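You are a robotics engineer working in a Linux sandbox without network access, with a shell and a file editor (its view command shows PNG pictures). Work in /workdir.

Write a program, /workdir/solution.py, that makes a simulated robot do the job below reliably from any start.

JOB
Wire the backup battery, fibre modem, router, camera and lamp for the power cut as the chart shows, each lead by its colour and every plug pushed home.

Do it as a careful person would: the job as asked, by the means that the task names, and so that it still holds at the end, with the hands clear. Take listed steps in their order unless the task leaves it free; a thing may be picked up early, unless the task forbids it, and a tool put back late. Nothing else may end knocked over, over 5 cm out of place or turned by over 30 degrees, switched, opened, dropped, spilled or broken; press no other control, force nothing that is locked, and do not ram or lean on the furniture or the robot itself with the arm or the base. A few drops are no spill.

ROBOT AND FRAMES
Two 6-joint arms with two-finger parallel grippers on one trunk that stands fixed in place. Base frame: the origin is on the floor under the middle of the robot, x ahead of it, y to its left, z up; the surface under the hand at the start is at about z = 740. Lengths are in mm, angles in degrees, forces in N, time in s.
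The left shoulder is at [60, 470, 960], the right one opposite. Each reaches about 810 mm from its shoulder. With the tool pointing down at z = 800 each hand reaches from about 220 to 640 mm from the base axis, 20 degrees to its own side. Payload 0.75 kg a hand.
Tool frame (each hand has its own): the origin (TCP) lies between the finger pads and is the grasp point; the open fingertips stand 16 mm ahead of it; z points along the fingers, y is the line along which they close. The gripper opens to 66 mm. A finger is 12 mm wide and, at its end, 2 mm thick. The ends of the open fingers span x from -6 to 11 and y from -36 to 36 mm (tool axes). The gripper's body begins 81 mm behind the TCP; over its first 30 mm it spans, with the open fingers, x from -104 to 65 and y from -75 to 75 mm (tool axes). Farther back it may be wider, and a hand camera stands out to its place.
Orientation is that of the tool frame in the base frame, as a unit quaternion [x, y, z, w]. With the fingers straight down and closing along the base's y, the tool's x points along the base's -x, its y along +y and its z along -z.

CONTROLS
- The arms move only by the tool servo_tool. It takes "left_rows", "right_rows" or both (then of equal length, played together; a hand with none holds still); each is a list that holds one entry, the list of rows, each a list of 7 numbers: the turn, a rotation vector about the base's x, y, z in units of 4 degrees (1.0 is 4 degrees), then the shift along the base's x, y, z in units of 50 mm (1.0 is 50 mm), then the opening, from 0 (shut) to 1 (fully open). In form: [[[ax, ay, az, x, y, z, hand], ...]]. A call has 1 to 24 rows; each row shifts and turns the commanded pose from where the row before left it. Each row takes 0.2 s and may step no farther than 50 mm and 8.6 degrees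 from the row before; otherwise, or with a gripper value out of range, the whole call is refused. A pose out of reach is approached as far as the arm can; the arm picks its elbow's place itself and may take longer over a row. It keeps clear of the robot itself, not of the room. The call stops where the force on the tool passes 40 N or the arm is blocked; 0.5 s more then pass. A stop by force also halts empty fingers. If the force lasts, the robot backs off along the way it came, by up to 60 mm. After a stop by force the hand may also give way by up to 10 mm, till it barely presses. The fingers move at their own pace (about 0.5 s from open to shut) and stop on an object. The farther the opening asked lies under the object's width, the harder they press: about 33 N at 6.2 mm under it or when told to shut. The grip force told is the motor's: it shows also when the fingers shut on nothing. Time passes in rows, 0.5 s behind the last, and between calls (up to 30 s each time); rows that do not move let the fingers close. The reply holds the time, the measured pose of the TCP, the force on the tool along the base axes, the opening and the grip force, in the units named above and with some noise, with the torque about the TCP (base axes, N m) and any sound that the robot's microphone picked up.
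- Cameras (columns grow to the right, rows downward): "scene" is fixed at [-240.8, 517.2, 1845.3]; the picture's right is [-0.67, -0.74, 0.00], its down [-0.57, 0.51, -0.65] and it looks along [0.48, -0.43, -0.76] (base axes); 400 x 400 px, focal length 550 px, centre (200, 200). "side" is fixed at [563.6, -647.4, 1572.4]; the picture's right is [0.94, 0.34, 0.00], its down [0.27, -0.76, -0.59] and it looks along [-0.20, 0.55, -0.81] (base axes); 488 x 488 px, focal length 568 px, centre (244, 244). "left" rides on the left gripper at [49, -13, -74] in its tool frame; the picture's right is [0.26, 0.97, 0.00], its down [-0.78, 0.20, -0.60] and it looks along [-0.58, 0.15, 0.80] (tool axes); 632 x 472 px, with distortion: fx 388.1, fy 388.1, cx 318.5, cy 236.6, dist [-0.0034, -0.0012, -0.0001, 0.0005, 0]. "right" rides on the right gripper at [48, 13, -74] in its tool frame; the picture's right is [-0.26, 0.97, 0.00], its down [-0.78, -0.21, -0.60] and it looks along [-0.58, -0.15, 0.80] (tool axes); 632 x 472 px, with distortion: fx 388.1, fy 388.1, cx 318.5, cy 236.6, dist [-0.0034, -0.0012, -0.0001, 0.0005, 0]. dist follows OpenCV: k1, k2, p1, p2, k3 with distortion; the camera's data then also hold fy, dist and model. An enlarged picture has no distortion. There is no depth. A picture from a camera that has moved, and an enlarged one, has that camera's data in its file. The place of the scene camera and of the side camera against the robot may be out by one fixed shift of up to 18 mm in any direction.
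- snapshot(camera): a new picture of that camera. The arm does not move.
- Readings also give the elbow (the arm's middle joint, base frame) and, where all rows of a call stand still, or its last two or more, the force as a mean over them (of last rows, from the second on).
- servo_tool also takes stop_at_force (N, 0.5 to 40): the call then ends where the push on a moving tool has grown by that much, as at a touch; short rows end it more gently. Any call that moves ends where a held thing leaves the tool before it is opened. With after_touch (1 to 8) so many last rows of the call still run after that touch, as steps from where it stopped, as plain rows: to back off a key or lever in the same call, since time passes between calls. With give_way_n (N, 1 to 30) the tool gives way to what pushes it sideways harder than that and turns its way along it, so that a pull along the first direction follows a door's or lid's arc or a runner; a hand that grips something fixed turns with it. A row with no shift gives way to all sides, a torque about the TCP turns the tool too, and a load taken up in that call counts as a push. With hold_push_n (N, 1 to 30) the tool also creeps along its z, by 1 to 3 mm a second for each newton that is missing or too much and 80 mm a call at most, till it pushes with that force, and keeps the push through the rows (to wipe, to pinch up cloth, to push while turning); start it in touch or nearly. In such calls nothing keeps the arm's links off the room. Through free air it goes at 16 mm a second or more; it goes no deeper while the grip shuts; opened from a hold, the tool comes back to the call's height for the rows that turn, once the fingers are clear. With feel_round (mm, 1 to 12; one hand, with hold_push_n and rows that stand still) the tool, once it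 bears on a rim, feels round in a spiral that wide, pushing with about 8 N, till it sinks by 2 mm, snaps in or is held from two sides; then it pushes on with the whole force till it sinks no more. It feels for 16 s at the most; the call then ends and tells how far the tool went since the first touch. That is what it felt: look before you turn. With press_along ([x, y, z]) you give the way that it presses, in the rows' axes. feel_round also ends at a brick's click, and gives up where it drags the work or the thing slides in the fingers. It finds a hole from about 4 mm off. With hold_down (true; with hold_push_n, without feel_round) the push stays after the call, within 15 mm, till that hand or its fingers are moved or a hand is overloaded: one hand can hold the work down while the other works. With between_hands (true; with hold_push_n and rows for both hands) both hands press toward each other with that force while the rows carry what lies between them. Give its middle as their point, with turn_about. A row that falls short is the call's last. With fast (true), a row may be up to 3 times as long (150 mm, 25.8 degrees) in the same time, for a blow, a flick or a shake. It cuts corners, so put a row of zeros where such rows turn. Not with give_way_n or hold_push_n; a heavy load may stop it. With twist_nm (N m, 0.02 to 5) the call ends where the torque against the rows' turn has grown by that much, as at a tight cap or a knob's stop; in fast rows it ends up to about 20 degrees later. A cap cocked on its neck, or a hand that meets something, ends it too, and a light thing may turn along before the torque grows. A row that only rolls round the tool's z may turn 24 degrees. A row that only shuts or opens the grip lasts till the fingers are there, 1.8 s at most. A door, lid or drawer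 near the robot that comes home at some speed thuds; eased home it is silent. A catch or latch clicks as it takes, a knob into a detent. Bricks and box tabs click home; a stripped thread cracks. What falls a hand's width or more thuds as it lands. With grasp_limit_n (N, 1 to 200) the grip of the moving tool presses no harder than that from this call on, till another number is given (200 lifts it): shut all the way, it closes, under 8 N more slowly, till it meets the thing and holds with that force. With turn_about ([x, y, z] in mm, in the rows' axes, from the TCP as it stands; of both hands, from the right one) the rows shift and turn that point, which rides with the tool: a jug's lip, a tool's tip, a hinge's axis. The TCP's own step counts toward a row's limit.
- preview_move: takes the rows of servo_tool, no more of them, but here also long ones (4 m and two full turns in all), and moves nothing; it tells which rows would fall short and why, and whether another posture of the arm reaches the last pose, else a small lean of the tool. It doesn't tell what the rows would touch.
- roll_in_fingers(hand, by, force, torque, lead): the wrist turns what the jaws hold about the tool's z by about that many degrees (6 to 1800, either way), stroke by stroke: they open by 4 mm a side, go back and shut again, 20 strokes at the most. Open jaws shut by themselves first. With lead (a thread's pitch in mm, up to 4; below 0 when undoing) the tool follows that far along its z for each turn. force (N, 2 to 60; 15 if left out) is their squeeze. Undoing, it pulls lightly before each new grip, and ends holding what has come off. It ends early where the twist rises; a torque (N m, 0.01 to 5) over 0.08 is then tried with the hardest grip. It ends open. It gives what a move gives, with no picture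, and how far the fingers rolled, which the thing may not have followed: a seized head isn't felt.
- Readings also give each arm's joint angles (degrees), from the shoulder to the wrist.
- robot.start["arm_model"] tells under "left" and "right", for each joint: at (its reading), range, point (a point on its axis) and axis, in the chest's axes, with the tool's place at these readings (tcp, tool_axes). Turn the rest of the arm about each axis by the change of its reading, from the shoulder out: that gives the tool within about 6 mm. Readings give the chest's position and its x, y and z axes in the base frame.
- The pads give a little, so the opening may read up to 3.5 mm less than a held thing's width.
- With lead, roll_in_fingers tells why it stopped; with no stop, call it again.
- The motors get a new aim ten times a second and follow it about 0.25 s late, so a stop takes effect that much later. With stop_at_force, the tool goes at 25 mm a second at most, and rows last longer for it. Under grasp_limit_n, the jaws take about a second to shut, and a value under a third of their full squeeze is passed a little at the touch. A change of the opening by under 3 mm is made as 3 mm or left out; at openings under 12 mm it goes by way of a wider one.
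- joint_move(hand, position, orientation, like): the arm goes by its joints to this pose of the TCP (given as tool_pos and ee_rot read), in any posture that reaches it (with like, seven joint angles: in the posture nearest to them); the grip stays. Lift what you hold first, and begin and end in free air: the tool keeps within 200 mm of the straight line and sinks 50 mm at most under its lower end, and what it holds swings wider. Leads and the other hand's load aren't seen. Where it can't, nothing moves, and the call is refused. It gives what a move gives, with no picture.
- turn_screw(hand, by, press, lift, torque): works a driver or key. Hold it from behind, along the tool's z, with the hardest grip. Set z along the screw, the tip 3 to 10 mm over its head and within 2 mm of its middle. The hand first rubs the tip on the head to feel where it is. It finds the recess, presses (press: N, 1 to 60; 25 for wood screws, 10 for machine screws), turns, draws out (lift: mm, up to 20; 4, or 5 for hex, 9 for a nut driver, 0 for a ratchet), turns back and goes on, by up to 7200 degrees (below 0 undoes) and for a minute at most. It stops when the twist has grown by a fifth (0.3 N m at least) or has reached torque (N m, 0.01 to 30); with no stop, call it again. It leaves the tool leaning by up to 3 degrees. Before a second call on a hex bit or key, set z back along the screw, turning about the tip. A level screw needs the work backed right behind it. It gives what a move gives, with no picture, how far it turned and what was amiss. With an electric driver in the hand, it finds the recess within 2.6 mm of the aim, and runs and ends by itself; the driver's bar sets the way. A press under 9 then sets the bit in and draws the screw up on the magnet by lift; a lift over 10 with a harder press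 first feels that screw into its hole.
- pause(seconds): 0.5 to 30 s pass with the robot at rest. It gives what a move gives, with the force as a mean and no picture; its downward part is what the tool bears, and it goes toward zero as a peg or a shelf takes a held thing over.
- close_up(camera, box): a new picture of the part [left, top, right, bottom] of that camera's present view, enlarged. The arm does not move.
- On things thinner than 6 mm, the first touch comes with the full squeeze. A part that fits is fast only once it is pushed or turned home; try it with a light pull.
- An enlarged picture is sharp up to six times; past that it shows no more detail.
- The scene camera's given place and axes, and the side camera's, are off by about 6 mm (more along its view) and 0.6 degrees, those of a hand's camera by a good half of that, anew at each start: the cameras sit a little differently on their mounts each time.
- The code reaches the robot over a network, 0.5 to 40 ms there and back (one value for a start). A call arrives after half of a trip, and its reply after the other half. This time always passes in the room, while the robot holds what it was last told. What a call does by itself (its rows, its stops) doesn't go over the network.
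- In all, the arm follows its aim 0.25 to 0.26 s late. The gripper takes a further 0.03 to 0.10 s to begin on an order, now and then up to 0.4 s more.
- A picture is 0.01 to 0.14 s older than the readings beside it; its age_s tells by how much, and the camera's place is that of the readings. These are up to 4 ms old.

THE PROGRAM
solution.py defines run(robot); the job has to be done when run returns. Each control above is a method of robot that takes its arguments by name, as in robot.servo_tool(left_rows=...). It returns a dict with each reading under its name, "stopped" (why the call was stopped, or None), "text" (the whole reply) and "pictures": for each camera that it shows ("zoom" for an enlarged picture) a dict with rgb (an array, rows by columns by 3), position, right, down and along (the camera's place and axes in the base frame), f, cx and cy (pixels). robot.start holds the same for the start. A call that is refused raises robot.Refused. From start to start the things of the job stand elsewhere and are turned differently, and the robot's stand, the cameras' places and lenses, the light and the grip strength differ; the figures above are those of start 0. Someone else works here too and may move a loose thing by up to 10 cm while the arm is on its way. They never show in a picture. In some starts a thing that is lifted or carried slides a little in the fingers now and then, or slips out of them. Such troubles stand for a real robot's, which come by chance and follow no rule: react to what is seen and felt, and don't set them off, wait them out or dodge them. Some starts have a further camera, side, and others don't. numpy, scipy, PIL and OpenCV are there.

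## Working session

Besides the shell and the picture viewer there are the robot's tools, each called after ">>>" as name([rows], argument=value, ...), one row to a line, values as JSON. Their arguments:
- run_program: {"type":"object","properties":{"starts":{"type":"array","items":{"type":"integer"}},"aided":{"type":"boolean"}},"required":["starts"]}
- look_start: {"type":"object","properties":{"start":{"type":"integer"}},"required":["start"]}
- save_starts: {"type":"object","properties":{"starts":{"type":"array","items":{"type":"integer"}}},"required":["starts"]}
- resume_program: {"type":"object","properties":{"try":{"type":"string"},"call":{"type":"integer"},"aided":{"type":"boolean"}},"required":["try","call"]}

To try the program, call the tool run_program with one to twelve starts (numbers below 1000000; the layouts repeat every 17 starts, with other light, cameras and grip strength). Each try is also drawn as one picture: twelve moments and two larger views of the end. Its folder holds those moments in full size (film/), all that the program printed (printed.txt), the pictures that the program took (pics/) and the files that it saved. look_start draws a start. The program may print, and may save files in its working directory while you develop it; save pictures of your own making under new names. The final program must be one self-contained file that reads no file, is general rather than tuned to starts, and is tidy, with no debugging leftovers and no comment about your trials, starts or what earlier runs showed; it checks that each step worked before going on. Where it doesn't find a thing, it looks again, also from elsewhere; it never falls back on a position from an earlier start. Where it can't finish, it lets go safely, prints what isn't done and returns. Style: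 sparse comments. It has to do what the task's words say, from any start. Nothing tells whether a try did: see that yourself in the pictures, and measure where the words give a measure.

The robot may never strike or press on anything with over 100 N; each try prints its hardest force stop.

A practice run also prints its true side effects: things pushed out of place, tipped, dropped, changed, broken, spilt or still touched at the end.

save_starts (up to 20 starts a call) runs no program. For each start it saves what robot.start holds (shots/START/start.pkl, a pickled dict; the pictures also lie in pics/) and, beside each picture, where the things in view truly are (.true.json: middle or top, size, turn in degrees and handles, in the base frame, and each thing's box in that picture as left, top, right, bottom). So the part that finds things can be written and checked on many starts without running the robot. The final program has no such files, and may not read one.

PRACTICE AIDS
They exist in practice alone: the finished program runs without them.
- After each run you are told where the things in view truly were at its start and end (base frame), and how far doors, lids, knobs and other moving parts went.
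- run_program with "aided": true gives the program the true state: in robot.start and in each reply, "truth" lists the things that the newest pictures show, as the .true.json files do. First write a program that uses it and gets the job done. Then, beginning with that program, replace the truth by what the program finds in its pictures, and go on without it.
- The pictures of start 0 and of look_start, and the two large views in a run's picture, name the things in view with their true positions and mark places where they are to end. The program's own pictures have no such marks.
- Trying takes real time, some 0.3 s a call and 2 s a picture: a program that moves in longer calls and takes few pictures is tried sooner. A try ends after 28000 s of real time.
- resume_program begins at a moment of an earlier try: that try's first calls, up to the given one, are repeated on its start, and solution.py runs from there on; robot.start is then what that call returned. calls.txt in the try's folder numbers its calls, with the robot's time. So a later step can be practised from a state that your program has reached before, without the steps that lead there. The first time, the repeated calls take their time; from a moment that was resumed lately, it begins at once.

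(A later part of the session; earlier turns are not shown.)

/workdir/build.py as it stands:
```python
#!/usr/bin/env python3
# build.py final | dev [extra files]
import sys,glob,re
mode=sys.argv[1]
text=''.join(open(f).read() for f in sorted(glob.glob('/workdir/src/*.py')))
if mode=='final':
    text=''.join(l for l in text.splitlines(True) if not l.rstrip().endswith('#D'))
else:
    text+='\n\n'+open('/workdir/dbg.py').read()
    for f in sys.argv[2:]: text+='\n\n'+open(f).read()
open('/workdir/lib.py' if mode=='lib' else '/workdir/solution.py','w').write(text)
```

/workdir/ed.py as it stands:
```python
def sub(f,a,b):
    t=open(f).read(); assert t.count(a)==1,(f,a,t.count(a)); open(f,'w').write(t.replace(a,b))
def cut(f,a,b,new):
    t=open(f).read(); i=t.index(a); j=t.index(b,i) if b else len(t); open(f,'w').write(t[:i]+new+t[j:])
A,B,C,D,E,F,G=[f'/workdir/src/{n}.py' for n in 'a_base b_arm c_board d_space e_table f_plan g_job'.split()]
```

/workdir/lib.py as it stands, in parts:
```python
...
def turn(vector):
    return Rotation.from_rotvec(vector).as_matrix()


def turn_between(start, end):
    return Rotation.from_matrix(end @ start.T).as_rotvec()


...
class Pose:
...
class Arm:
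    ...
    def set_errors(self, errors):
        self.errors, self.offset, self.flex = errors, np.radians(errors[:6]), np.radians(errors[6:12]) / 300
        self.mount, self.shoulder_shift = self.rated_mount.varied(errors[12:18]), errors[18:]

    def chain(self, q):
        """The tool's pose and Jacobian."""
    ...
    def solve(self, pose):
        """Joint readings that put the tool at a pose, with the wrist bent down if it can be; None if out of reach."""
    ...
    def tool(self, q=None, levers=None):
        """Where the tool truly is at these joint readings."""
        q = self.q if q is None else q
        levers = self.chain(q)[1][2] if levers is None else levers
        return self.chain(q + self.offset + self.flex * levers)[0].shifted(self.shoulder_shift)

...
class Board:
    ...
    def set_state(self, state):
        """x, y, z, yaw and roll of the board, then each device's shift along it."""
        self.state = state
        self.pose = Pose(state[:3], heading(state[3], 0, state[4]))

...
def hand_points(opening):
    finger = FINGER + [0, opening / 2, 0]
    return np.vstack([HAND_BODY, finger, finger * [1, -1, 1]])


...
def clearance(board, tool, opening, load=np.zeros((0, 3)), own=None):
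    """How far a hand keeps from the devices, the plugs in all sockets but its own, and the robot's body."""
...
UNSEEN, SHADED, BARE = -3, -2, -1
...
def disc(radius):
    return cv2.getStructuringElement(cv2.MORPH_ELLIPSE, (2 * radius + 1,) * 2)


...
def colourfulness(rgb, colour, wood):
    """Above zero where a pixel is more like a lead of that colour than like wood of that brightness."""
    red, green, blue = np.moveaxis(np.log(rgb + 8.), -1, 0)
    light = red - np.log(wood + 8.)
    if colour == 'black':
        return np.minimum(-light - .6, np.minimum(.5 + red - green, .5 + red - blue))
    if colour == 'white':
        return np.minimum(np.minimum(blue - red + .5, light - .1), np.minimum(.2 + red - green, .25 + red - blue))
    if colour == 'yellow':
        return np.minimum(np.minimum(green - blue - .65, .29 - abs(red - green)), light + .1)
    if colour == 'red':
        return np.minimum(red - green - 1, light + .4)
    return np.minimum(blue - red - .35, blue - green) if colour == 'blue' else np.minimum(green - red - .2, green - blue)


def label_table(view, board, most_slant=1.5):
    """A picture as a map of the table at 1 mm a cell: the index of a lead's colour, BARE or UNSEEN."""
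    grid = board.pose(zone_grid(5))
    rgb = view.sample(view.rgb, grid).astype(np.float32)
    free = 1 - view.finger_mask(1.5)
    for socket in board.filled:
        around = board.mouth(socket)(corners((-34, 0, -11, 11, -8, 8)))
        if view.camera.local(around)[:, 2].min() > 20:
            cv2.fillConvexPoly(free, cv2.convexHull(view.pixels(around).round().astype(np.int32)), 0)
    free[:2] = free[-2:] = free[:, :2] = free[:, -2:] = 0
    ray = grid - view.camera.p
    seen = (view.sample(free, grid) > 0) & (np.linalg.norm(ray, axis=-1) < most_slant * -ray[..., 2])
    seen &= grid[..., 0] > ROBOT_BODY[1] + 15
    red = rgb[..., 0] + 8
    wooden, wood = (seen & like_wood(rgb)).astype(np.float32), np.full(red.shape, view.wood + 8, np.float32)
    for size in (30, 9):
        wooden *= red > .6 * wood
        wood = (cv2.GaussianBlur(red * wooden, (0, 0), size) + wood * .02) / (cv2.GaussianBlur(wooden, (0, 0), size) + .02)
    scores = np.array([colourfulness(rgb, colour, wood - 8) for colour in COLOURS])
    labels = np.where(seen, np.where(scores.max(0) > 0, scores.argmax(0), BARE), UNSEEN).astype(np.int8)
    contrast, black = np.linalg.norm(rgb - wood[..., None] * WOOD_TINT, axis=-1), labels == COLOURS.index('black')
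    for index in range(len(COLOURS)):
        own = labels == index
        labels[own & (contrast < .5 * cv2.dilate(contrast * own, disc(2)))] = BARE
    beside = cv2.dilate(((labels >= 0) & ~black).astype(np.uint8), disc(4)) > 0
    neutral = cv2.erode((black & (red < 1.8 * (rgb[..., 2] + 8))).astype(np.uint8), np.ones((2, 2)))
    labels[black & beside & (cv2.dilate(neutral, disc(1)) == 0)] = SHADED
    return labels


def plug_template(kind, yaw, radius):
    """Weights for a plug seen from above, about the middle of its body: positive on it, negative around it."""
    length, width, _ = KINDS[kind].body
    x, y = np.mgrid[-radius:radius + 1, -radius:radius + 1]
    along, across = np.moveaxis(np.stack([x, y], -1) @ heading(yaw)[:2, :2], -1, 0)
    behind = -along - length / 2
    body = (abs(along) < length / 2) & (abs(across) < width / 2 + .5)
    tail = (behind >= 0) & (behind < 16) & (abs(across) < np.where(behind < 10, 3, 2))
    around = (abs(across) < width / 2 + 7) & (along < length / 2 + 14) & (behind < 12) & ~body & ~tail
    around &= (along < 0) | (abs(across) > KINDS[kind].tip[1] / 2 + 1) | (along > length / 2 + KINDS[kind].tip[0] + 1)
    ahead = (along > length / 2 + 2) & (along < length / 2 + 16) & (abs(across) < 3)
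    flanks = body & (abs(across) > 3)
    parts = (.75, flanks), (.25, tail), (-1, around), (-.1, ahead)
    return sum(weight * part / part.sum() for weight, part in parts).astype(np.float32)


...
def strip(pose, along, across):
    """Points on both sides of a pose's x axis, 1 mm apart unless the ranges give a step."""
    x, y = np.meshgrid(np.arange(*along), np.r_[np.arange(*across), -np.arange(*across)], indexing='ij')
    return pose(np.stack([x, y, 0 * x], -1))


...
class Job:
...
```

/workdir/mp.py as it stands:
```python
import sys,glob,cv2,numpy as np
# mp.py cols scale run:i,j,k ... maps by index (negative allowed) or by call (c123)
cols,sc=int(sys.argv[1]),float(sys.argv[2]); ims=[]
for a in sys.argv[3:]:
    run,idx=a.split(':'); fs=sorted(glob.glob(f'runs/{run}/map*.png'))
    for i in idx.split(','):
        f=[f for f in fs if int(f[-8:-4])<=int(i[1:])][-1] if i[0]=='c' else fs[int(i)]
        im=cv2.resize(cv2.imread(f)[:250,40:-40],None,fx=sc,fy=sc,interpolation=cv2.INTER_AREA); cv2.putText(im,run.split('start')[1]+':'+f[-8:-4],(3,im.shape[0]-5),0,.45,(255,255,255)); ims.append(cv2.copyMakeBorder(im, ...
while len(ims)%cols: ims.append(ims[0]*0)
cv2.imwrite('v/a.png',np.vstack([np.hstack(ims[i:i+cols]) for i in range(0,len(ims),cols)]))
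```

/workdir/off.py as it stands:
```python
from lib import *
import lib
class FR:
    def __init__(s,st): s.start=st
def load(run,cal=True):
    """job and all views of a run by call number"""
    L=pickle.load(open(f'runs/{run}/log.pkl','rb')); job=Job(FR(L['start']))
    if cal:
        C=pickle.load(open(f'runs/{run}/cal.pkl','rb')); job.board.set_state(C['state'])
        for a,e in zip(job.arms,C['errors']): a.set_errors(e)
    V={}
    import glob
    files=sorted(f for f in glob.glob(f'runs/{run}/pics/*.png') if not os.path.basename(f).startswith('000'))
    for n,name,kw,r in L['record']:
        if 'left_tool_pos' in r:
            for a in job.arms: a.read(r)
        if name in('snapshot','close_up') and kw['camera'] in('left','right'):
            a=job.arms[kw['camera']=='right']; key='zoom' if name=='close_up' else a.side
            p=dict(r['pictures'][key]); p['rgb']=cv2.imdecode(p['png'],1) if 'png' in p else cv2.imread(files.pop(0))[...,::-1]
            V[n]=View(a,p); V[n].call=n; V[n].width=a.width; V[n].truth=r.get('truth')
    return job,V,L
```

View /workdir/v/b.png

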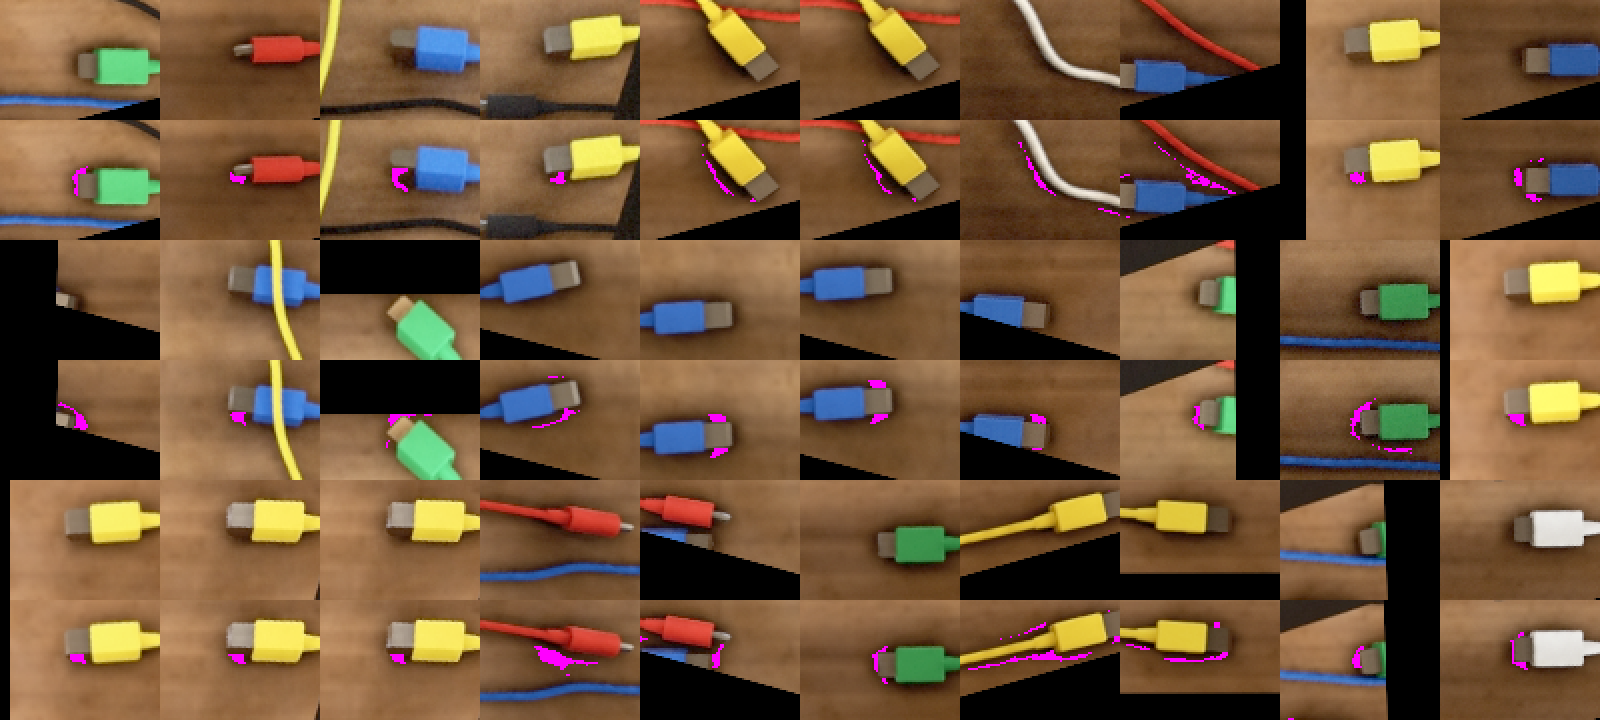

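```bash
cd /workdir && python3 - <<'E'
from ed import *
sub(E,'''        return np.minimum(np.minimum(green - blue - .65, .29 - abs(red - green)), light + .1)
''','''        overexposed = rgb[..., 1] > 246
        return np.minimum(np.minimum(green - blue - np.where(overexposed, .2, .65), .29 - abs(red - green)), light + .1)
''')
cut(E,"    beside = cv2.dilate(((labels >= 0)","def plug_template",'''    distance = cv2.distanceTransform(((labels < 0) | black).astype(np.uint8), cv2.DIST_L2, 3)
    redness = np.where(black, red / (rgb[..., 2] + 8), 9).astype(np.float32)
    neutral = cv2.dilate(cv2.erode((redness < 1.8).astype(np.uint8), np.ones((2, 2))), disc(1)) > 0
    brown = cv2.erode(redness, disc(3)) > 2.3
    labels[black & ((distance < 4.5) & ~neutral | (distance < 11.5) & brown)] = SHADED
    return labels


''')
E
./build.py lib; timeout 300 python3 t45.py 031_start50:346:360:-213:90 031_start49:292:307:-76:45 | cut -c1-150
awk '/^PLAN 923/,/^PLAN 1560/' runs/031_start52/dbg.txt | grep -v "   push [0-9] \|push 1[0-9.]* \|push -[0-9] \|push -1\|dangle\|CHECK\|socket \|plug at" | sed "s/Socket(device=//; s/label=.*colour=//" | cut -c1-150 | head -130
```

```text
031_start50 97.0 centre [220.08 178.4   24.84]
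  black piece 548 [-135.64  110.64] [29.59 16.2   8.52] [1.47 2.41 3.  ]
  black piece 350 [-47.97 170.21] [28.12 16.52 10.26] [1.37 1.87 2.93]
031_start49 120.0 centre [254.64 254.6  148.56]
  black piece 742 [-121.29  -10.4 ] [31.15 20.73 15.15] [1.14 1.54 2.5 ]
PLAN 923 'BACKUP', 'green') 19 right (12, 10, 0, 0.7, 0, 6) [-100.   95.    5.] [-160. -380.    5.] LAY
   fit 925 v1 green usb-a 0.89 [-1.43  0.64 -0.28 -0.27 -1.74 -0.01] 1
   fit 925 v2 green usb-a 0.11 [-0.88  0.67 -0.07 -0.23 -1.16 -0.06] 1
TROUBLE 925 the green plug is not where it was
   lead green 1 [(0.92, 'usb-a', -183.0, -364.0, -96), (0.95, 'usb-c', -98.0, 96.0, 84)]
   fit 944 v1 green usb-a 0.89 [-0.39  0.6   1.07  0.99 -0.36  0.24] 0
PLAN 944 'BACKUP', 'green') 28 right (18, 30, 0, 0.7, 0, 6) [-100.   95.    5.] [-160. -380.    5.] LAY
   fit 946 v1 green usb-a 1.00 [-0.99  0.02 -0.51 -0.6  -2.35  0.13] 1
   fit 946 v2 green usb-a 0.81 [-0.78 -0.   -0.66 -0.39 -2.58 -0.02] 1
   at grasp [ 0.06  0.17 -0.4 ] [ 0.53 -0.47  0.11]
   grip 15.9 17
   lead green 0 [(0.81, 'usb-a', -100.0, 93.0, 90), (0.92, 'usb-c', -181.0, -367.0, -90)]
   fit 991 v1 green usb-c 0.94 [-0.13  0.43  0.86  0.85 -0.26  0.15] 0
PLAN 991 'LAMP', 'green') 11 right (12, 35, 0, 0.7, 0, 6) None
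   fit 993 v1 green usb-c 1.00 [-0.98 -0.07 -0.53 -0.54 -2.3   0.22] 1
   fit 993 v2 green usb-c 0.92 [ 0.65 -0.13 -1.67  0.99 -4.14  0.29] 1
   at grasp [-0.45  0.58 -0.9 ] [ 0.17 -0.42  0.42]
   grip 11.8 13
   fit 1007 v1 green usb-c 0.88 [ 0.17 -0.11  0.31 -0.21  2.32  0.48] 1
   fit 1007 v1 green usb-c 0.77 [ 1.24 -0.21 -0.62 -0.25 -0.66  0.84] 1
   fit 1007 v1 green usb-c 0.81 [-0.98  0.21  0.55 -0.36  1.05  0.25] 1
   fit 1007 v1 green usb-c 0.49 [-0.77  0.06 -0.39 -0.55  7.28 -0.43] 1
   fit 1007 v1 green usb-c 0.55 [ 0.57 -0.06  0.52  0.42 -8.28  0.51] 1
   held 0.88 [ 0.16 -0.02 -0.11] [-0.21  2.32  0.48]
   settled 0.17674370262147915 [-1.27  0.05 -0.17] [ 0.39 -0.14 -0.05]
   push 20 [ 4.2   0.51 -0.04] [-0.26  0.5   0.11] [-26.3  -1.9   6.4] 11.8
  NOTE 1029 1634.2 None ['heard: snap']
   push 22 [ 6.78  0.54 -0.05] [-0.4   0.04  0.4 ] [-22.7   0.5   1. ] 11.8
   fit 1035 v1 green usb-c 0.67 [ 0.49 -0.29  0.05 -0.09 -0.4  -0.73] 0
   fit 1035 v1 green usb-c 0.67 [ 6.45 -0.28  0.09 -0.09 -0.45 -0.73] 0
   fit 1035 v1 green usb-c 0.16 [ 0.71  0.07 -0.01  0.02 -0.   -0.47] 0
   fit 1035 v1 green usb-c 0.08 [ 0.66 -0.    0.   -0.03 -0.01  0.35] 0
   gap -0.4840143021578386 LAMP 5V -1
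   lead green 0 [(0.78, 'usb-a', -131.0, 64.0, 102)]
PLAN 1050 'LAMP', 'green') 68 right (12, 35, 0, 0.7, 0, 6) UNPLUG [-180.   115.     4.5] [-160.  -360.     4.5]
   at grasp [-0.43 -0.5   0.2 ] [-0.34 -0.1  -0.18]
   grip 11.8 13
   push -22 [ 3.93 -0.63  0.27] [-0.08 -0.38 -0.2 ] [21.4 -1.1 -1.4] 11.8
  NOTE 1068 1696.5 None ['heard: pop']
   push -25 [-16.68  12.95 -12.  ] [0.71 2.7  1.56] [-0.9 -0.6  0.7] 11.8
  NOTE 1088 1744.1 stopped in row 14 (right hand): the force on the tool passed its limit at 44 N (the readings are from after the stop); the commande
TROUBLE 1088 the right arm was held up: stopped in row 14 (right hand): the force on the tool passed its limit at 44 N (the readings are from after th
   resync [ 1.18  0.67 -4.15 -1.3   1.23  0.49] [ 0.04 -0.41 -0.84 -0.02  0.19 -0.03] [-0.04  1.01 -0.06  0.02 -0.19  0.03]
   lead green 0 [(0.91, 'usb-a', -173.0, -341.0, -60), (0.93, 'usb-c', -182.0, 112.0, 96)]
   fit 1108 v1 green usb-a 0.87 [-0.18  1.    0.74  1.13  0.84  3.5 ] 0
PLAN 1108 'BACKUP', 'green') 18 right (18, 30, 0, 0.7, 0, 6) [-160.  115.    5.] [-160. -360.    5.] LAY
   fit 1110 v1 green usb-a 1.00 [-0.76 -0.05 -0.07 -0.29 -0.59  0.1 ] 1
   fit 1110 v2 green usb-a 0.82 [ 0.33 -0.17 -0.9   0.99 -1.31  0.39] 1
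   at grasp [-0.31 -0.53 -0.36] [ 0.13 -0.91  0.16]
   grip 15.9 17
   lead green 0 [(0.93, 'usb-a', -159.0, 114.0, 90), (0.92, 'usb-c', -166.0, -346.0, -48)]
   fit 1156 v1 green usb-a 0.80 [ 0.93  0.07  0.84 -1.    1.96 -0.33] 0
PLAN 1156 'BACKUP', 'green') 4 right (16, 25, 0, 0.7, 0, 6) None
   fit 1158 v1 green usb-a 1.00 [-1.47 -0.1   0.09  1.39 -1.02  1.05] -1
   fit 1158 v2 green usb-a 0.78 [-1.13 -0.06  0.17  0.91  1.77  0.64] -1
   at grasp [ 0.19  0.14 -0.29] [ 0.41 -0.26 -0.02]
   grip 15.9 17
   fit 1172 v1 green usb-a 0.98 [ 0.16  0.16  0.03  1.15 -0.6   0.41] -1
   held 0.98 [0.16 0.24 0.15] [ 1.15 -0.6   0.41]
   settled 0.9722729366834583 [-2.33  0.88  0.41] [0.01 0.23 0.36]
   settled 0.2691128801946446 [-0.61  0.12 -0.24] [ 0.3  -0.25  0.05]
   push 20 [ 4.99  0.88 -0.41] [-0.53 -0.21  0.69] [-26.2  -2.5   1.7] 15.9
   push 22 [ 5.08  0.93 -0.4 ] [-0.41 -0.2   0.42] [-26.9  -0.6   3.5] 15.9
   push 24 [ 5.19  0.95 -0.48] [-0.26 -0.25  0.21] [-27.5   1.9   2.9] 15.9
   push 26 [ 5.27  1.16 -0.48] [-0.42 -0.26  0.52] [-33.8  -5.7   3.2] 15.9
   push 28 [ 5.48  1.26 -0.49] [-0.5  -0.26  0.75] [-34.9  -6.7   3.5] 15.9
  NOTE 1206 1930.2 stopped in row 3 (right hand): the arm was blocked; the commanded pose is now the measured one ['heard: snap', 'stopped in row 3 (r
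the right arm was held up: stopped in row 3 (right hand): the arm was blocked; the commanded pose is now the measured one
   resync [-0.14  0.03 -1.37 -0.36  0.42 -0.14] [-0.02 -0.48 -0.85 -0.    0.11  0.01] [ 0.02  1.08 -0.05  0.   -0.11 -0.01]
   fit 1212 v1 green usb-a 0.87 [-0.49 -0.3  -0.06 -0.37 -0.24  0.03] 0
   gap 0.48705689049669215 BACKUP USB B 0
   lead green 0 [(0.9, 'usb-c', -168.0, -352.0, -12)]
   fit 1230 v1 green usb-c 0.50 [-0.02  0.32  0.34  2.24  0.63  1.39] 0
   fit 1230 v1 green usb-c 0.46 [-1.32 -0.2  -0.07 11.95 -0.15  1.31] 90
   fit 1230 v1 green usb-c 0.91 [-1.73  0.97  1.12 -8.37 -0.28  3.63] 40
PLAN 1230 'LAMP', 'green') 10 right (12, -10, 0, 0.7, 0, 6) [-145.  -340.     4.5]
   ROLL 32 0
   fit 1232 v1 green usb-c 0.91 [ 0.43 -0.36 -0.06  8.73 -0.94  0.12] 32
   fit 1232 v2 green usb-c 0.86 [ 0.36 -0.06 -0.18 -4.06  1.16 -0.06] 32
   at grasp [-0.45 -0.1  -0.07] [ 0.05 -1.08 -0.56]
   grip 11.8 13
   lead green 1 [(0.93, 'usb-c', -148.0, -338.0, -18)]
   fit 1267 v1 green usb-c 0.51 [0.32 1.05 0.23 2.15 0.28 1.43] 0
   fit 1267 v1 green usb-c 0.57 [-0.92 -0.03  0.11 16.08  0.02 -1.55] 90
   fit 1267 v1 green usb-c 0.93 [ -0.79   1.09   1.17 -15.72  -0.35   0.98] 40
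PLAN 1267 'LAMP', 'green') 7 right (12, 10, 0, 0.7, 0, 6) [-130.  -320.     4.5]
   ROLL 24 0
   fit 1269 v1 green usb-c 1.00 [-0.66 -0.12 -0.37 -4.78 -2.81 -0.33] 24
   fit 1269 v2 green usb-c 0.82 [-0.56 -0.1  -0.53 -2.55 -3.37 -0.2 ] 24
   at grasp [-0.66  0.05 -0.28] [-0.6   0.78  0.26]
   grip 11.8 13
   lead green 2 [(0.91, 'usb-c', -137.0, -317.0, -6)]
   fit 1304 v1 green usb-c 0.50 [0.57 0.83 0.68 0.98 0.23 3.36] 0
   fit 1304 v1 green usb-c 0.54 [-0.46 -0.45  0.16 15.86  0.33 -0.09] 90
   fit 1304 v1 green usb-c 0.92 [ -0.22   0.67   1.   -15.07  -0.74   2.53] 40
PLAN 1304 'LAMP', 'green') 7 right (12, 10, 0, 0.7, 0, 6) [-100.  -320.     4.5]
   ROLL 25 0
   fit 1306 v1 green usb-c 1.00 [-1.11 -0.09 -0.47 -5.42 -2.74 -0.35] 25
   fit 1306 v2 green usb-c 0.81 [-0.55 -0.12 -0.85 -2.67 -0.3  -0.49] 25
   at grasp [ 0.55 -0.18  0.72] [-0.43  0.8   0.68]
   grip 13.7 13
   lead green 3 [(0.93, 'usb-c', -102.0, -316.0, 0)]
PLAN 1338 'BACKUP', 'green') 21 right (12, 25, 0, 0.7, 0, 6) UNPLUG [-160.  115.    5.] [-160. -360.    5.]
   at grasp [ 0.48  0.74 -0.39] [-0.1  -0.29 -0.02]
   grip 15.9 17
  NOTE 1355 2141.8 None ['heard: pop']
   push -22 [-38.15  37.45  -7.85] [-0.09  2.37  3.71] [-0.3  2.4  2.8] 15.9
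   fit 1377 v1 green usb-a 0.00 [0. 0. 0. 0. 0. 0.] 0
   fit 1377 v1 green usb-a 0.00 [0. 0. 0. 0. 0. 0.] 0
   fit 1377 v1 green usb-a 0.00 [0. 0. 0. 0. 0. 0.] 0
   fit 1377 v1 green usb-a 0.00 [0. 0. 0. 0. 0. 0.] 0
   share 0.0
   fit 1379 v1 green usb-a 0.00 [0. 0. 0. 0. 0. 0.] 0
   fit 1379 v1 green usb-a 0.00 [0. 0. 0. 0. 0. 0.] 0
   fit 1379 v1 green usb-a 0.00 [0. 0. 0. 0. 0. 0.] 0
   fit 1379 v1 green usb-a 0.00 [0. 0. 0. 0. 0. 0.] 0
   share 0.0
   fit 1381 v1 green usb-a 0.00 [0. 0. 0. 0. 0. 0.] 0
   fit 1381 v1 green usb-a 0.00 [0. 0. 0. 0. 0. 0.] 0
   fit 1381 v1 green usb-a 0.00 [0. 0. 0. 0. 0. 0.] 0
   fit 1381 v1 green usb-a 0.00 [0. 0. 0. 0. 0. 0.] 0
   share 0.0
   gap None BACKUP USB B None
   lead green 0 [(0.93, 'usb-a', -159.0, 114.0, 90), (0.91, 'usb-c', -163.0, -339.0, -42)]
   fit 1403 v1 green usb-a 0.80 [ 0.71 -0.05  0.78 -0.79  2.01  0.23] 0
PLAN 1403 'BACKUP', 'green') 4 right (16, 25, 0, 0.7, 0, 6) None
   fit 1405 v1 green usb-a 1.00 [-1.27  0.39  0.32  0.89 -0.92  0.78] -1
   fit 1405 v2 green usb-a 0.79 [ 0.22  0.23 -0.74 -0.77 -0.1  -0.08] -1
   at grasp [0.54 0.31 0.06] [-0.34  0.61 -0.5 ]
   grip 15.9 17
```

```bash
cd /workdir && awk '/^PLAN 1403/,0' runs/031_start52/dbg.txt | grep -v "   push [0-9] \|push 1[0-9.]* \|push -[0-9] \|push -1\|dangle\|CHECK\|socket \|plug at\|fit \|share\|gap \|at grasp" | sed "s/Socket(device=//; s/label=.*colour=//; s/the commanded pose.*//" | cut -c1-130 | head -80; grep -B8 "^PLAN 923" runs/031_start52/dbg.txt | cut -c1-130; grep -B8 -A2 "NOTE 1088" runs/031_start52/dbg.txt | cut -c1-330
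```

```text
PLAN 1403 'BACKUP', 'green') 4 right (16, 25, 0, 0.7, 0, 6) None
   grip 15.9 17
   held 0.96 [-0.33  0.42  0.28] [ 0.56 -0.17  1.83]
   settled 1.5159691395576687 [-2.73 -0.68 -1.36] [-0.23  0.22  0.33]
   settled 1.6696626566822481 [-2.24 -1.52 -0.68] [ 0.02 -0.12  0.  ]
   settled 0.7198339929478528 [-2.4  -0.68 -0.23] [0.24 0.03 0.08]
   push 20 [ 5.27  1.22 -1.14] [-0.5  -0.17  0.87] [-29.6  -4.    4.9] 15.9
   push 22 [ 5.33  1.27 -1.16] [-0.31 -0.15  0.54] [-30.4  -3.3   3.8] 15.9
   push 24 [ 5.52  1.26 -1.14] [-0.31 -0.16  0.54] [-33.6  -5.2   4.6] 15.9
   push 26 [ 5.71  1.33 -1.25] [-0.37 -0.15  0.57] [-35.6  -4.7   4. ] 15.9
  NOTE 1460 2311.2 stopped in row 3 (right hand): the force on the tool passed its limit at 40 N (the readings are from after the 
the right arm was held up: stopped in row 3 (right hand): the force on the tool passed its limit at 40 N (the readings are from af
   held 0.94 [-0.3  -0.16  1.55] [ 0.39 -4.65 -0.7 ]
   settled 1.1407823244603976 [-1.49  0.62  0.96] [-0.02  0.28  0.32]
   settled 0.5507992253005771 [-1.82 -0.35 -0.42] [0.26 0.06 0.13]
   push 20 [4.2  1.02 0.35] [-0.14  0.04  0.43] [-26.4   0.    2.6] 15.9
   push 22 [4.41 1.07 0.4 ] [-0.11 -0.    0.34] [-30.3  -2.5   3.7] 15.9
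   push 24 [5.1  1.   0.21] [-0.09 -0.05  0.23] [-32.8  -5.2   3.5] 15.9
  NOTE 1501 2354.7 stopped in row 3 (right hand): the force on the tool passed its limit at 40 N (the readings are from after the 
the right arm was held up: stopped in row 3 (right hand): the force on the tool passed its limit at 40 N (the readings are from af
   held 0.92 [-0.13 -0.06  0.25] [-0.02 -0.53 -0.27]
   settled 0.7469544511746213 [-1.79  0.39 -0.64] [-0.02  0.25  0.31]
   push 20 [4.83 0.8  0.65] [-0.41  0.19  0.49] [-28.4  -2.9   4.1] 15.9
   push 22 [4.93 0.8  0.53] [-0.42  0.19  0.48] [-33.   -3.7   3.3] 15.9
   push 24 [4.86 0.83 0.42] [-0.43  0.21  0.48] [-29.5  -2.1   4.1] 15.9
  NOTE 1534 2389.1 stopped in row 3 (right hand): the force on the tool passed its limit at 40 N (the readings are from after the 
the right arm was held up: stopped in row 3 (right hand): the force on the tool passed its limit at 40 N (the readings are from af
   held 0.91 [-0.22  0.09  1.42] [ 0.12 -4.16  0.13]
   settled 0.5782172912725972 [-1.08 -0.25 -0.52] [-0.02  0.27 -0.01]
   push 20 [4.48 0.88 0.51] [-0.26  0.03  0.65] [-29.8  -3.1   3.9] 15.9
   push 22 [4.7  0.89 0.51] [-0.26  0.04  0.67] [-34.   -6.6   2.8] 15.9
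   push 24 [4.99 0.98 0.6 ] [-0.25  0.02  0.67] [-33.1  -3.9   5. ] 15.9
   push 26 [5.09 0.99 0.6 ] [-0.27  0.03  0.66] [-36.3  -6.5   3.3] 15.9
  NOTE 1569 2426.1 stopped in row 3 (right hand): the force on the tool passed its limit at 40 N (the readings are from after the 
the right arm was held up: stopped in row 3 (right hand): the force on the tool passed its limit at 40 N (the readings are from af
   held 0.97 [-0.15 -0.01  0.65] [ 0.22 -1.88 -0.1 ]
TROUBLE 1579 the green plug has slipped
   resync [ 0.22 -0.71 -0.06 -0.36 -0.16  0.14] [ 0.02 -0.24 -0.88  0.11  0.37 -0.06] [-0.02  0.84 -0.02 -0.11 -0.37  0.06]
   lead blue 0 [(0.9, 'network', -226.0, 340.0, 102), (0.83, 'network', -198.0, -215.0, -90)]
PLAN 1612 'CAMERA', 'blue') 22 right (12, 10, 0, 4.3, 0, 6) [-185.13  128.27    6.  ] [-170. -420.    6.] LAY
   grip 13.3 14
  NOTE 1625 2508.9 None ['heard: thud']
   lead blue 0 [(0.94, 'network', -185.0, 127.0, 84), (0.93, 'network', -166.0, -424.0, -102)]
PLAN 1659 'CAMERA', 'blue') 4 right (12, 25, 0, 0.7, 0, 6) None
   grip 12.9 14
   held 0.97 [ 0.18 -0.26 -0.51] [-0.53  3.09 -0.54]
   settled 0.785212158617356 [-2.32 -0.17 -0.77] [-0.03 -0.05 -0.01]
  NOTE 1693 2618.1 None ['heard: snap']
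   lead blue 0 [(0.85, 'network', -174.0, 171.0, 54)]
PLAN 1715 'ROUTER', 'blue') 2 left (12, 25, 0, 0.7, 0, 6) None
   grip 12.9 14
   held 0.87 [-0.76  0.37  0.38] [ 1.18 -2.65  0.14]
   settled 0.670862015953497 [-1.57  0.67 -0.06] [ 0.1   0.17 -0.25]
  NOTE 1749 2688.5 None ['heard: snap']
   lead green 1 [(0.85, 'usb-a', -135.0, -9.0, 30), (0.94, 'usb-c', -77.0, -345.0, -36)]
PLAN 1771 'LAMP', 'green') 50 right (12, 10, 0, 0.7, 0, 6) [-200.   115.     4.5] [-160.  -360.     4.5] LAY
   grip 11.8 13
   lead green 0 [(0.91, 'usb-a', -118.0, -340.0, -78), (0.92, 'usb-c', -200.0, 116.0, 90)]
PLAN 1817 'BACKUP', 'green') 19 right (9, 30, 0, 0.7, 0, 6) None
   grip 15.9 17
   held 0.98 [-0.49  0.26  0.57] [-1.46 -4.37  0.65]
   settled 0.5220423997996171 [-1.12 -0.4  -0.33] [0.17 0.31 0.25]
  NOTE 1852 2844.7 None ['heard: snap']
   lead green 0 [(0.92, 'usb-c', -188.0, 138.0, 54)]
PLAN 1875 'LAMP', 'green') 11 right (12, 30, 0, 0.7, 0, 6) None
   grip 11.8 13
   held 0.88 [-0.13  0.33  0.79] [ 0.23 -2.92  1.17]
   settled 1.1324090037119245 [-0.96  0.73  0.86] [-0.27  0.01  0.27]
   settled 0.795446204190929 [-0.79  0.42  0.67] [ 0.13  0.11 -0.01]
  NOTE 1918 2935.2 None ['heard: snap']
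time 3775.041846513748 1948
   dangle [-160. -380.  480.] 90 70 (0, 0, -15, 0)
   dangle [-157. -354.  422.] 90 70 (0, 0, 0, 0)
   dangle [-141. -231.  374.] 90 55 (0, 0, 0, 0)
   dangle [-127. -116.  288.] 90 40 (0, 0, 0, 0)
   dangle [-116.  -30.  176.] 90 22 (0, 0, 0, 0)
CHECKPOINT 920
   lead green 0 [(0.96, 'usb-a', -182.0, -363.0, -96), (0.89, 'usb-c', -101.0, 97.0, 96)]
   fit 923 v1 green usb-a 0.90 [-0.07  0.4   0.93  0.52  0.18  0.01] 0
PLAN 923 Socket(device='BACKUP', label='USB B', y=-69, kind='usb-a', colour='green') 19 right (12, 10, 0, 0.7, 0, 6) [-100.   95. 
   dangle [-140. -335.  170.] 14 20 (0, 0, 0, -15)
   dangle [-140. -335.  340.] 36 45 (0, 0, 0, 0)
   dangle [-140. -335.  480.] 54 60 (0, 0, 0, 0)
   dangle [-160. -360.  480.] 90 70 (0, 0, 0, -15)
   dangle [-161. -334.  422.] 90 70 (0, 0, 0, 0)
   dangle [-166. -210.  374.] 90 55 (0, 0, 0, 0)
   dangle [-171.  -94.  288.] 90 40 (0, 0, 0, 0)
   dangle [-175.   -8.  176.] 90 22 (0, 0, 0, 0)
  NOTE 1088 1744.1 stopped in row 14 (right hand): the force on the tool passed its limit at 44 N (the readings are from after the stop); the commanded pose is now the measured one ['stopped in row 14 (right hand): the force on the tool passed its limit at 44 N (the readings are from after the stop); the commanded pose is now th
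TROUBLE 1088 the right arm was held up: stopped in row 14 (right hand): the force on the tool passed its limit at 44 N (the readings are from after the stop); the commanded pose is now the measured one
   resync [ 1.18  0.67 -4.15 -1.3   1.23  0.49] [ 0.04 -0.41 -0.84 -0.02  0.19 -0.03] [-0.04  1.01 -0.06  0.02 -0.19  0.03]
```

```bash
cd /workdir && cat lg.py; timeout 200 python3 lg.py 031_start52 1086-1092 | cut -c1-220
```

```text
import sys,pickle,numpy as np
np.set_printoptions(precision=1,suppress=True,linewidth=200)
# lg.py run a-b : command vs measured joints
L=pickle.load(open(f'runs/{sys.argv[1]}/log.pkl','rb')); a,b=map(int,sys.argv[2].split('-'))
R={n:(name,kw,r) for n,name,kw,r in L['record']}
for _,n,side,c,q,sag,F,w in L['log']:
    if a<=n<=b:
        name,kw,r=R[n]; rows=len(kw[side+'_rows'][0])
        extra=[l for l in r['text'].split('\n') if not l.startswith(('left_','right_','chest','clock','stops so far'))]
        print(n,side[0],rows,'q',np.degrees(q).round().astype(int),'c-q',np.degrees(c-q),'sag',np.degrees(sag) if '-s' in sys.argv else '','p',np.round(r[side+'_tool_pos']).astype(int),'F',F.round().astype(int),w,(' '.join(extra))[:int(sys.argv[3]) if len(sys.argv)>3 else 150])
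1086 r 3 q [ 59  47  85  43  26 -72] c-q [ 0.9 -0.  -0.4 -1.4 -1.9  1.9] sag  p [306  53 755] F [-5 -8  4] 25.9 right joints allow a turn about the tool's z of: [250.0, -100.0]
1087 r 4 q [ 58  40  91  43  26 -73] c-q [ 0.4 -1.3 -0.1 -1.7 -1.2  1.7] sag  p [306  30 783] F [ 5  9 -5] 25.9 right joints allow a turn about the tool's z of: [250.0, -100.0]
1088 r 24 q [ 52  26 103   7  29 -23] c-q [-28.    1.9  -5.4 -25.3  37.9  38.9] sag  p [361 -73 832] F [ 2  5 -1] 65.9 right joints allow a turn about the tool's z of: [200.0, -150.0] stopped in row 14 (right hand): the 
1089 r 24 q [54 43 57 12 92 47] c-q [ 1.1  1.3 -4.6 -1.2  1.4  1. ] sag  p [320 -35 894] F [ -7 -10  -1] 65.9 right joints allow a turn about the tool's z of: [120.0, -220.0]
1090 r 3 q [54 45 52 14 96 53] c-q [ 0.9  1.2 -4.5 -1.1  1.3  0.8] sag  p [315 -29 900] F [ -9 -12  -2] 65.9 right joints allow a turn about the tool's z of: [120.0, -220.0]
```

```bash
cd /workdir && cat > t47.py <<'E'
import re,glob,sys
import numpy as np
f=lambda l:[float(x) for x in re.findall(r'-?\d+\.?\d*(?:e-?\d+)?',l)]
rows=[]
for fn in sorted(glob.glob('runs/02[1-9]_*/dbg.txt')+glob.glob('runs/03*/dbg.txt')):
    cur=None; att=None
    for l in open(fn):
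        t=l.strip()
        m=re.match(r"PLAN (\d+) Socket\(device='(\w+)', label='([\w ]+)'.*kind='([\w-]+)'.*\) (\d+) (\w+) \((.*?)\) (.*)",t)
        if m: cur=m; att=None; tot=np.zeros(3)
        elif t.startswith('held') and cur:
            h=f(t); tot=tot+h[4:7]; att=dict(run=fn[5:-8],call=cur[1],dev=cur[2],lab=cur[3],kind=cur[4],hold=f(cur[7])[:2],held=h,tot=tot.copy(),push=[],snap=False,stop='')
        elif t.startswith('push') and att is not None:
            p=f(t)
            if p[0]>0:
                if not att['push']: rows.append(att)
                att['push'].append(p)
            else: att=None
        elif t.startswith('NOTE') and att is not None:
            if 'snap' in t: att['snap']=True
            if 'blocked' in t: att['stop']='B'
            if 'passed its' in t: att['stop']='F'
if __name__=='__main__':
    from collections import defaultdict
    S=defaultdict(list)
    for r in rows: S[r['dev'],r['lab']].append(r)
    for k,v in S.items():
        ok=[r['push'][-1][0] for r in v if r['snap']]
        deep=[r for r in v if not r['snap'] and r['push'][-1][0]>12]
        print(k,len(v),'snap',len(ok),'F',np.percentile(ok,[10,50,90]),'stops at snap',sum(bool(r['stop']) for r in v if r['snap']),'rim',len(v)-len(ok)-len(deep),'jam',len(deep))
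    for r in rows:
        if r['kind']==sys.argv[1] and (not r['snap'] or r['push'][-1][0]>=24 or len(sys.argv)>2):
            p=r['push'][-1 if not r['snap'] else max(-2,-len(r['push']))]
            print(r['run'][1:3]+r['run'][-3:],r['call'],r['lab'],r['hold'],'*' if r['snap'] else '-',r['stop'],'F',r['push'][-1][0],p[1:4],'rot',p[4:7],'tot',r['tot'].round(1))
E
python3 t47.py usb-a | cut -c1-170
```

```text
('FIBRE', 'LAN') 38 snap 34 F [14.  18.  23.4] stops at snap 0 rim 2 jam 2
('ROUTER', 'WAN') 38 snap 30 F [14. 18. 24.] stops at snap 1 rim 4 jam 4
('FIBRE', '9V') 32 snap 30 F [14.  20.  30.8] stops at snap 0 rim 1 jam 1
('BACKUP', '9V') 36 snap 29 F [13.6 18.  22. ] stops at snap 5 rim 1 jam 6
('BACKUP', '12V') 28 snap 28 F [12.  17.  20.6] stops at snap 1 rim 0 jam 0
('ROUTER', '12V') 31 snap 30 F [12. 18. 22.] stops at snap 3 rim 0 jam 1
('BACKUP', 'USB A') 42 snap 33 F [14. 16. 24.] stops at snap 1 rim 4 jam 5
('CAMERA', '5V') 44 snap 31 F [12. 14. 18.] stops at snap 0 rim 12 jam 1
('BACKUP', 'USB B') 35 snap 31 F [14. 18. 26.] stops at snap 2 rim 0 jam 4
('LAMP', '5V') 37 snap 32 F [ 9.3 16.  21.8] stops at snap 0 rim 4 jam 1
('CAMERA', 'LAN') 28 snap 28 F [15.4 20.  24. ] stops at snap 0 rim 0 jam 0
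('ROUTER', 'LAN') 61 snap 28 F [12. 16. 22.] stops at snap 2 rim 2 jam 31
21t24 442 USB A [12.0, 35.0] -  F 12.0 [-10.98, 2.51, -3.16] rot [-0.29, 0.03, 0.84] tot [ -6.  -11.    0.4]
21t24 442 USB A [12.0, 35.0] -  F 12.0 [-10.52, 1.33, -2.39] rot [-0.39, 0.03, 0.62] tot [ 0.8 -9.6  0.9]
21t26 607 USB B [12.0, 25.0] *  F 26.0 [-2.5, 0.01, 0.38] rot [-0.54, -0.09, 0.7] tot [0.6 0.6 0.5]
21t28 266 USB A [16.0, 25.0] - F F 30.0 [-5.14, 0.06, -3.22] rot [-0.79, 0.3, 1.08] tot [-0.9 12.   1.7]
21t28 266 USB A [16.0, 25.0] - F F 28.0 [-4.74, 0.96, -1.73] rot [-0.33, 0.04, 0.76] tot [0.8 0.3 1. ]
21t30 462 USB A [12.0, 30.0] *  F 24.0 [-2.31, 0.09, 0.55] rot [-0.09, -0.05, 0.55] tot [0.2 2.3 0.9]
21t32 480 USB B [12.0, 35.0] *  F 26.0 [-6.25, 2.15, -0.65] rot [-0.23, 0.36, 0.99] tot [0.2 0.5 0.5]
21t35 884 USB B [12.0, 25.0] * B F 26.0 [-5.06, 0.82, 0.42] rot [-0.35, -0.02, 1.01] tot [-0.2  2.3  0.7]
21t37 408 USB A [12.0, 25.0] *  F 24.0 [-4.4, 1.46, -0.61] rot [-0.31, -0.17, 0.76] tot [0.6 1.3 1. ]
25t34 204 USB A [12.0, 25.0] *  F 26.0 [5.01, 0.83, -0.42] rot [-0.28, -0.05, 0.47] tot [0.2 0.8 0.7]
25t36 233 USB A [16.0, 20.0] -  F 12.0 [0.03, 0.99, -1.94] rot [-0.27, 0.49, 0.38] tot [-0.1  2.1 -0.2]
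25t36 233 USB A [16.0, 20.0] *  F 26.0 [4.83, -0.36, -1.0] rot [-0.59, -0.17, 0.3] tot [-0.2  2.3  0. ]
25t45 1169 USB B [12.0, 25.0] *  F 26.0 [7.35, 0.03, -1.32] rot [-0.16, -0.42, 1.57] tot [1.4 2.2 0.5]
25t46 555 USB B [16.0, 25.0] *  F 24.0 [6.13, -1.03, -0.43] rot [-0.37, -0.07, 0.46] tot [0.7 1.5 0.4]
29t39 198 USB A [12.0, 40.0] -  F 12.0 [0.24, 0.3, -1.23] rot [-0.36, 0.21, 0.25] tot [  0.8 -11.6   0.7]
31t50 948 USB A [12.0, 25.0] - B F 26.0 [10.33, -1.35, -1.3] rot [-1.04, 0.12, 1.03] tot [-2.4  5.9  2. ]
31t50 948 USB A [12.0, 25.0] - B F 28.0 [9.16, -0.81, -1.67] rot [-1.05, 0.1, 1.03] tot [-3.6  4.   1.4]
31t50 948 USB A [12.0, 25.0] - B F 22.0 [6.83, -0.12, -0.07] rot [-0.8, 0.2, 0.97] tot [-4.4 -2.4  1. ]
31t50 1905 USB A [16.0, 30.0] *  F 24.0 [8.28, -0.36, -0.14] rot [-0.35, -0.24, 0.75] tot [-2.6  1.7  0.5]
31t52 1156 USB B [16.0, 25.0] * B F 28.0 [5.27, 1.16, -0.48] rot [-0.42, -0.26, 0.52] tot [ 1.2 -0.6  0.4]
31t52 1403 USB B [16.0, 25.0] - F F 26.0 [5.71, 1.33, -1.25] rot [-0.37, -0.15, 0.57] tot [ 0.6 -0.2  1.8]
31t52 1403 USB B [16.0, 25.0] - F F 24.0 [5.1, 1.0, 0.21] rot [-0.09, -0.05, 0.23] tot [ 1.  -4.8  1.1]
31t52 1403 USB B [16.0, 25.0] - F F 24.0 [4.86, 0.83, 0.42] rot [-0.43, 0.21, 0.48] tot [ 0.9 -5.4  0.9]
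31t52 1403 USB B [16.0, 25.0] - F F 26.0 [5.09, 0.99, 0.6] rot [-0.27, 0.03, 0.66] tot [ 1.  -9.5  1. ]
31t53 135 USB A [12.0, 25.0] *  F 24.0 [5.36, 0.22, -0.72] rot [-0.47, 0.21, 0.26] tot [-2.1  1.7  2. ]
```

```bash
cd /workdir && cat > t48.py <<'E'
from off import *
run,N=sys.argv[1],int(sys.argv[2])
L=pickle.load(open(f'runs/{run}/log.pkl','rb')); job=Job(FR(L['start']))
C=pickle.load(open(f'runs/{run}/cal.pkl','rb')); job.board.set_state(C['state'])
for a,e in zip(job.arms,C['errors']): a.set_errors(e)
prev=[x for x in L['log'] if x[1]<N][-1]; rec=[r for r in L['record'] if r[0]==N][0]; arm=job.arms[prev[2]=='right']
print(rec[3]['text'][:900])
P=arm.chain(prev[3])[0]; q=prev[3].copy()
for k,row in enumerate(rec[2][arm.side+'_rows'][0]):
    P=Pose(P.p+np.array(row[3:6])*50,turn(np.radians(np.array(row[:3])*4))@P.R)
    for _ in range(5):
        t,J=arm.chain(q); q=q+np.linalg.solve(J,np.r_[P.p-t.p,turn_between(t.R,P.R)])
    T=arm.tool(q-prev[5]); print(k+1,np.degrees(q).round(),T.p.round(),'clear %.0f'%clearance(job.board,T,66),'low %.0f'%T(hand_points(66))[:,2].min(),'xmin %.0f'%T(hand_points(66))[:,0].min())
E
timeout 200 python3 t48.py 031_start52 1088
```

```text
clock: 1744.1
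left_tool_pos: [295.9, 355.1, 988.1]
left_ee_rot: [-0.004, 1.0, 0.004, -0.009]
left_wrist_force: [0.7, -0.4, 0.0]
left_moment: [-0.03, -0.05, 0.03]
left_gripper_width: 65.9
left_grasp_force: 0.1
left_joint angles: [25.9, -15.6, 0.0, 120.5, 0.0, 76.2, 26.3]
left_elbow: [38.9, 480.2, 1265.0]
right_tool_pos: [360.6, -73.4, 831.9]
right_ee_rot: [-0.559, 0.805, 0.085, 0.182]
right_wrist_force: [2.4, 4.6, -1.3]
right_moment: [0.07, 0.09, 0.36]
right_gripper_width: 65.9
right_grasp_force: 0.7
right_joint angles: [51.5, 26.2, 0.0, 102.5, 6.8, 28.7, -23.4]
right_elbow: [175.1, -325.2, 1202.9]
right joints allow a turn about the tool's z of: [200.0, -150.0]
chest position: [0.3, 0.2, 960.0]
chest axes: [[1.0, -0.0001, -0.0002], [0.0001, 1.0, -0.0002], [0.0002, 0.0002, 1.0]]
stops so far: 1, the hardest at 44 N
stopped in row 14 (right hand): the force on the tool passed its limit at 
1 [ 57.  38.  93.  38.  25. -66.] [322.  17. 795.] clear 40 low 778 xmin 242
2 [ 57.  36.  95.  34.  25. -61.] [326.   4. 796.] clear 40 low 779 xmin 244
3 [ 56.  35.  96.  31.  25. -56.] [330.  -9. 797.] clear 40 low 779 xmin 246
4 [ 55.  34.  98.  27.  25. -51.] [334. -23. 798.] clear 40 low 780 xmin 248
5 [ 54.  32.  99.  24.  26. -46.] [338. -36. 800.] clear 40 low 781 xmin 251
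6 [ 53.  31. 100.  20.  26. -42.] [343. -49. 801.] clear 40 low 783 xmin 254
7 [ 52.  30. 101.  17.  27. -37.] [347. -62. 802.] clear 40 low 784 xmin 258
8 [ 52.  29. 102.  14.  28. -33.] [351. -76. 804.] clear 40 low 785 xmin 261
9 [ 51.  28. 103.  11.  30. -29.] [355. -89. 805.] clear 40 low 787 xmin 266
10 [ 50.  27. 104.   8.  31. -25.] [ 360. -102.  806.] clear 40 low 788 xmin 270
11 [ 49.  27. 105.   6.  32. -22.] [ 364. -115.  808.] clear 40 low 790 xmin 275
12 [ 48.  26. 105.   4.  34. -18.] [ 368. -128.  809.] clear 40 low 791 xmin 279
13 [ 46.  25. 105.   2.  35. -16.] [ 372. -141.  810.] clear 40 low 793 xmin 285
14 [ 45.  25. 106.  -0.  37. -13.] [ 377. -155.  812.] clear 40 low 795 xmin 290
15 [ 43.  24. 106.  -3.  40.  -8.] [ 385. -181.  815.] clear 40 low 798 xmin 302
16 [ 41.  23. 105.  -6.  44.  -3.] [ 398. -204.  821.] clear 40 low 803 xmin 318
17 [ 38.  23. 105.  -9.  47.   1.] [ 406. -230.  824.] clear 40 low 805 xmin 332
18 [ 37.  24. 104. -10.  49.   3.] [ 410. -244.  821.] clear 40 low 802 xmin 337
19 [ 35.  24. 104. -11.  51.   4.] [ 413. -258.  819.] clear 40 low 799 xmin 341
20 [ 32.  25. 103. -13.  55.   7.] [ 421. -284.  822.] clear 40 low 801 xmin 352
21 [ 30.  26. 101. -15.  59.  10.] [ 430. -311.  825.] clear 28 low 802 xmin 362
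22 [ 27.  27.  99. -17.  63.  13.] [ 438. -337.  828.] clear 21 low 804 xmin 374
23 [ 24.  28.  97. -18.  67.  15.] [ 446. -363.  830.] clear 13 low 805 xmin 386
24 [ 24.  28.  97. -18.  67.  15.] [ 446. -363.  830.] clear 13 low 805 xmin 386
```

```bash
cd /workdir && ls runs/031_start52/film | head -20; grep -n "snapshot\|close_up" runs/031_start52/calls.txt | awk -F'[: ]' '$2>1085 && $2<1110 {printf "%s ",$2}'; python3 mp.py 2 .9 031_start52:c1050,c1108; cp v/a.png v/b.png
```

```text
00_0s.png
01_83s.png
02_150s.png
03_292s.png
04_446s.png
05_765s.png
06_950s.png
07_1299s.png
08_1604s.png
09_2191s.png
10_2558s.png
11_2974s.png
1092 1094 1096 1098 1101 1103 1105 1108 
```

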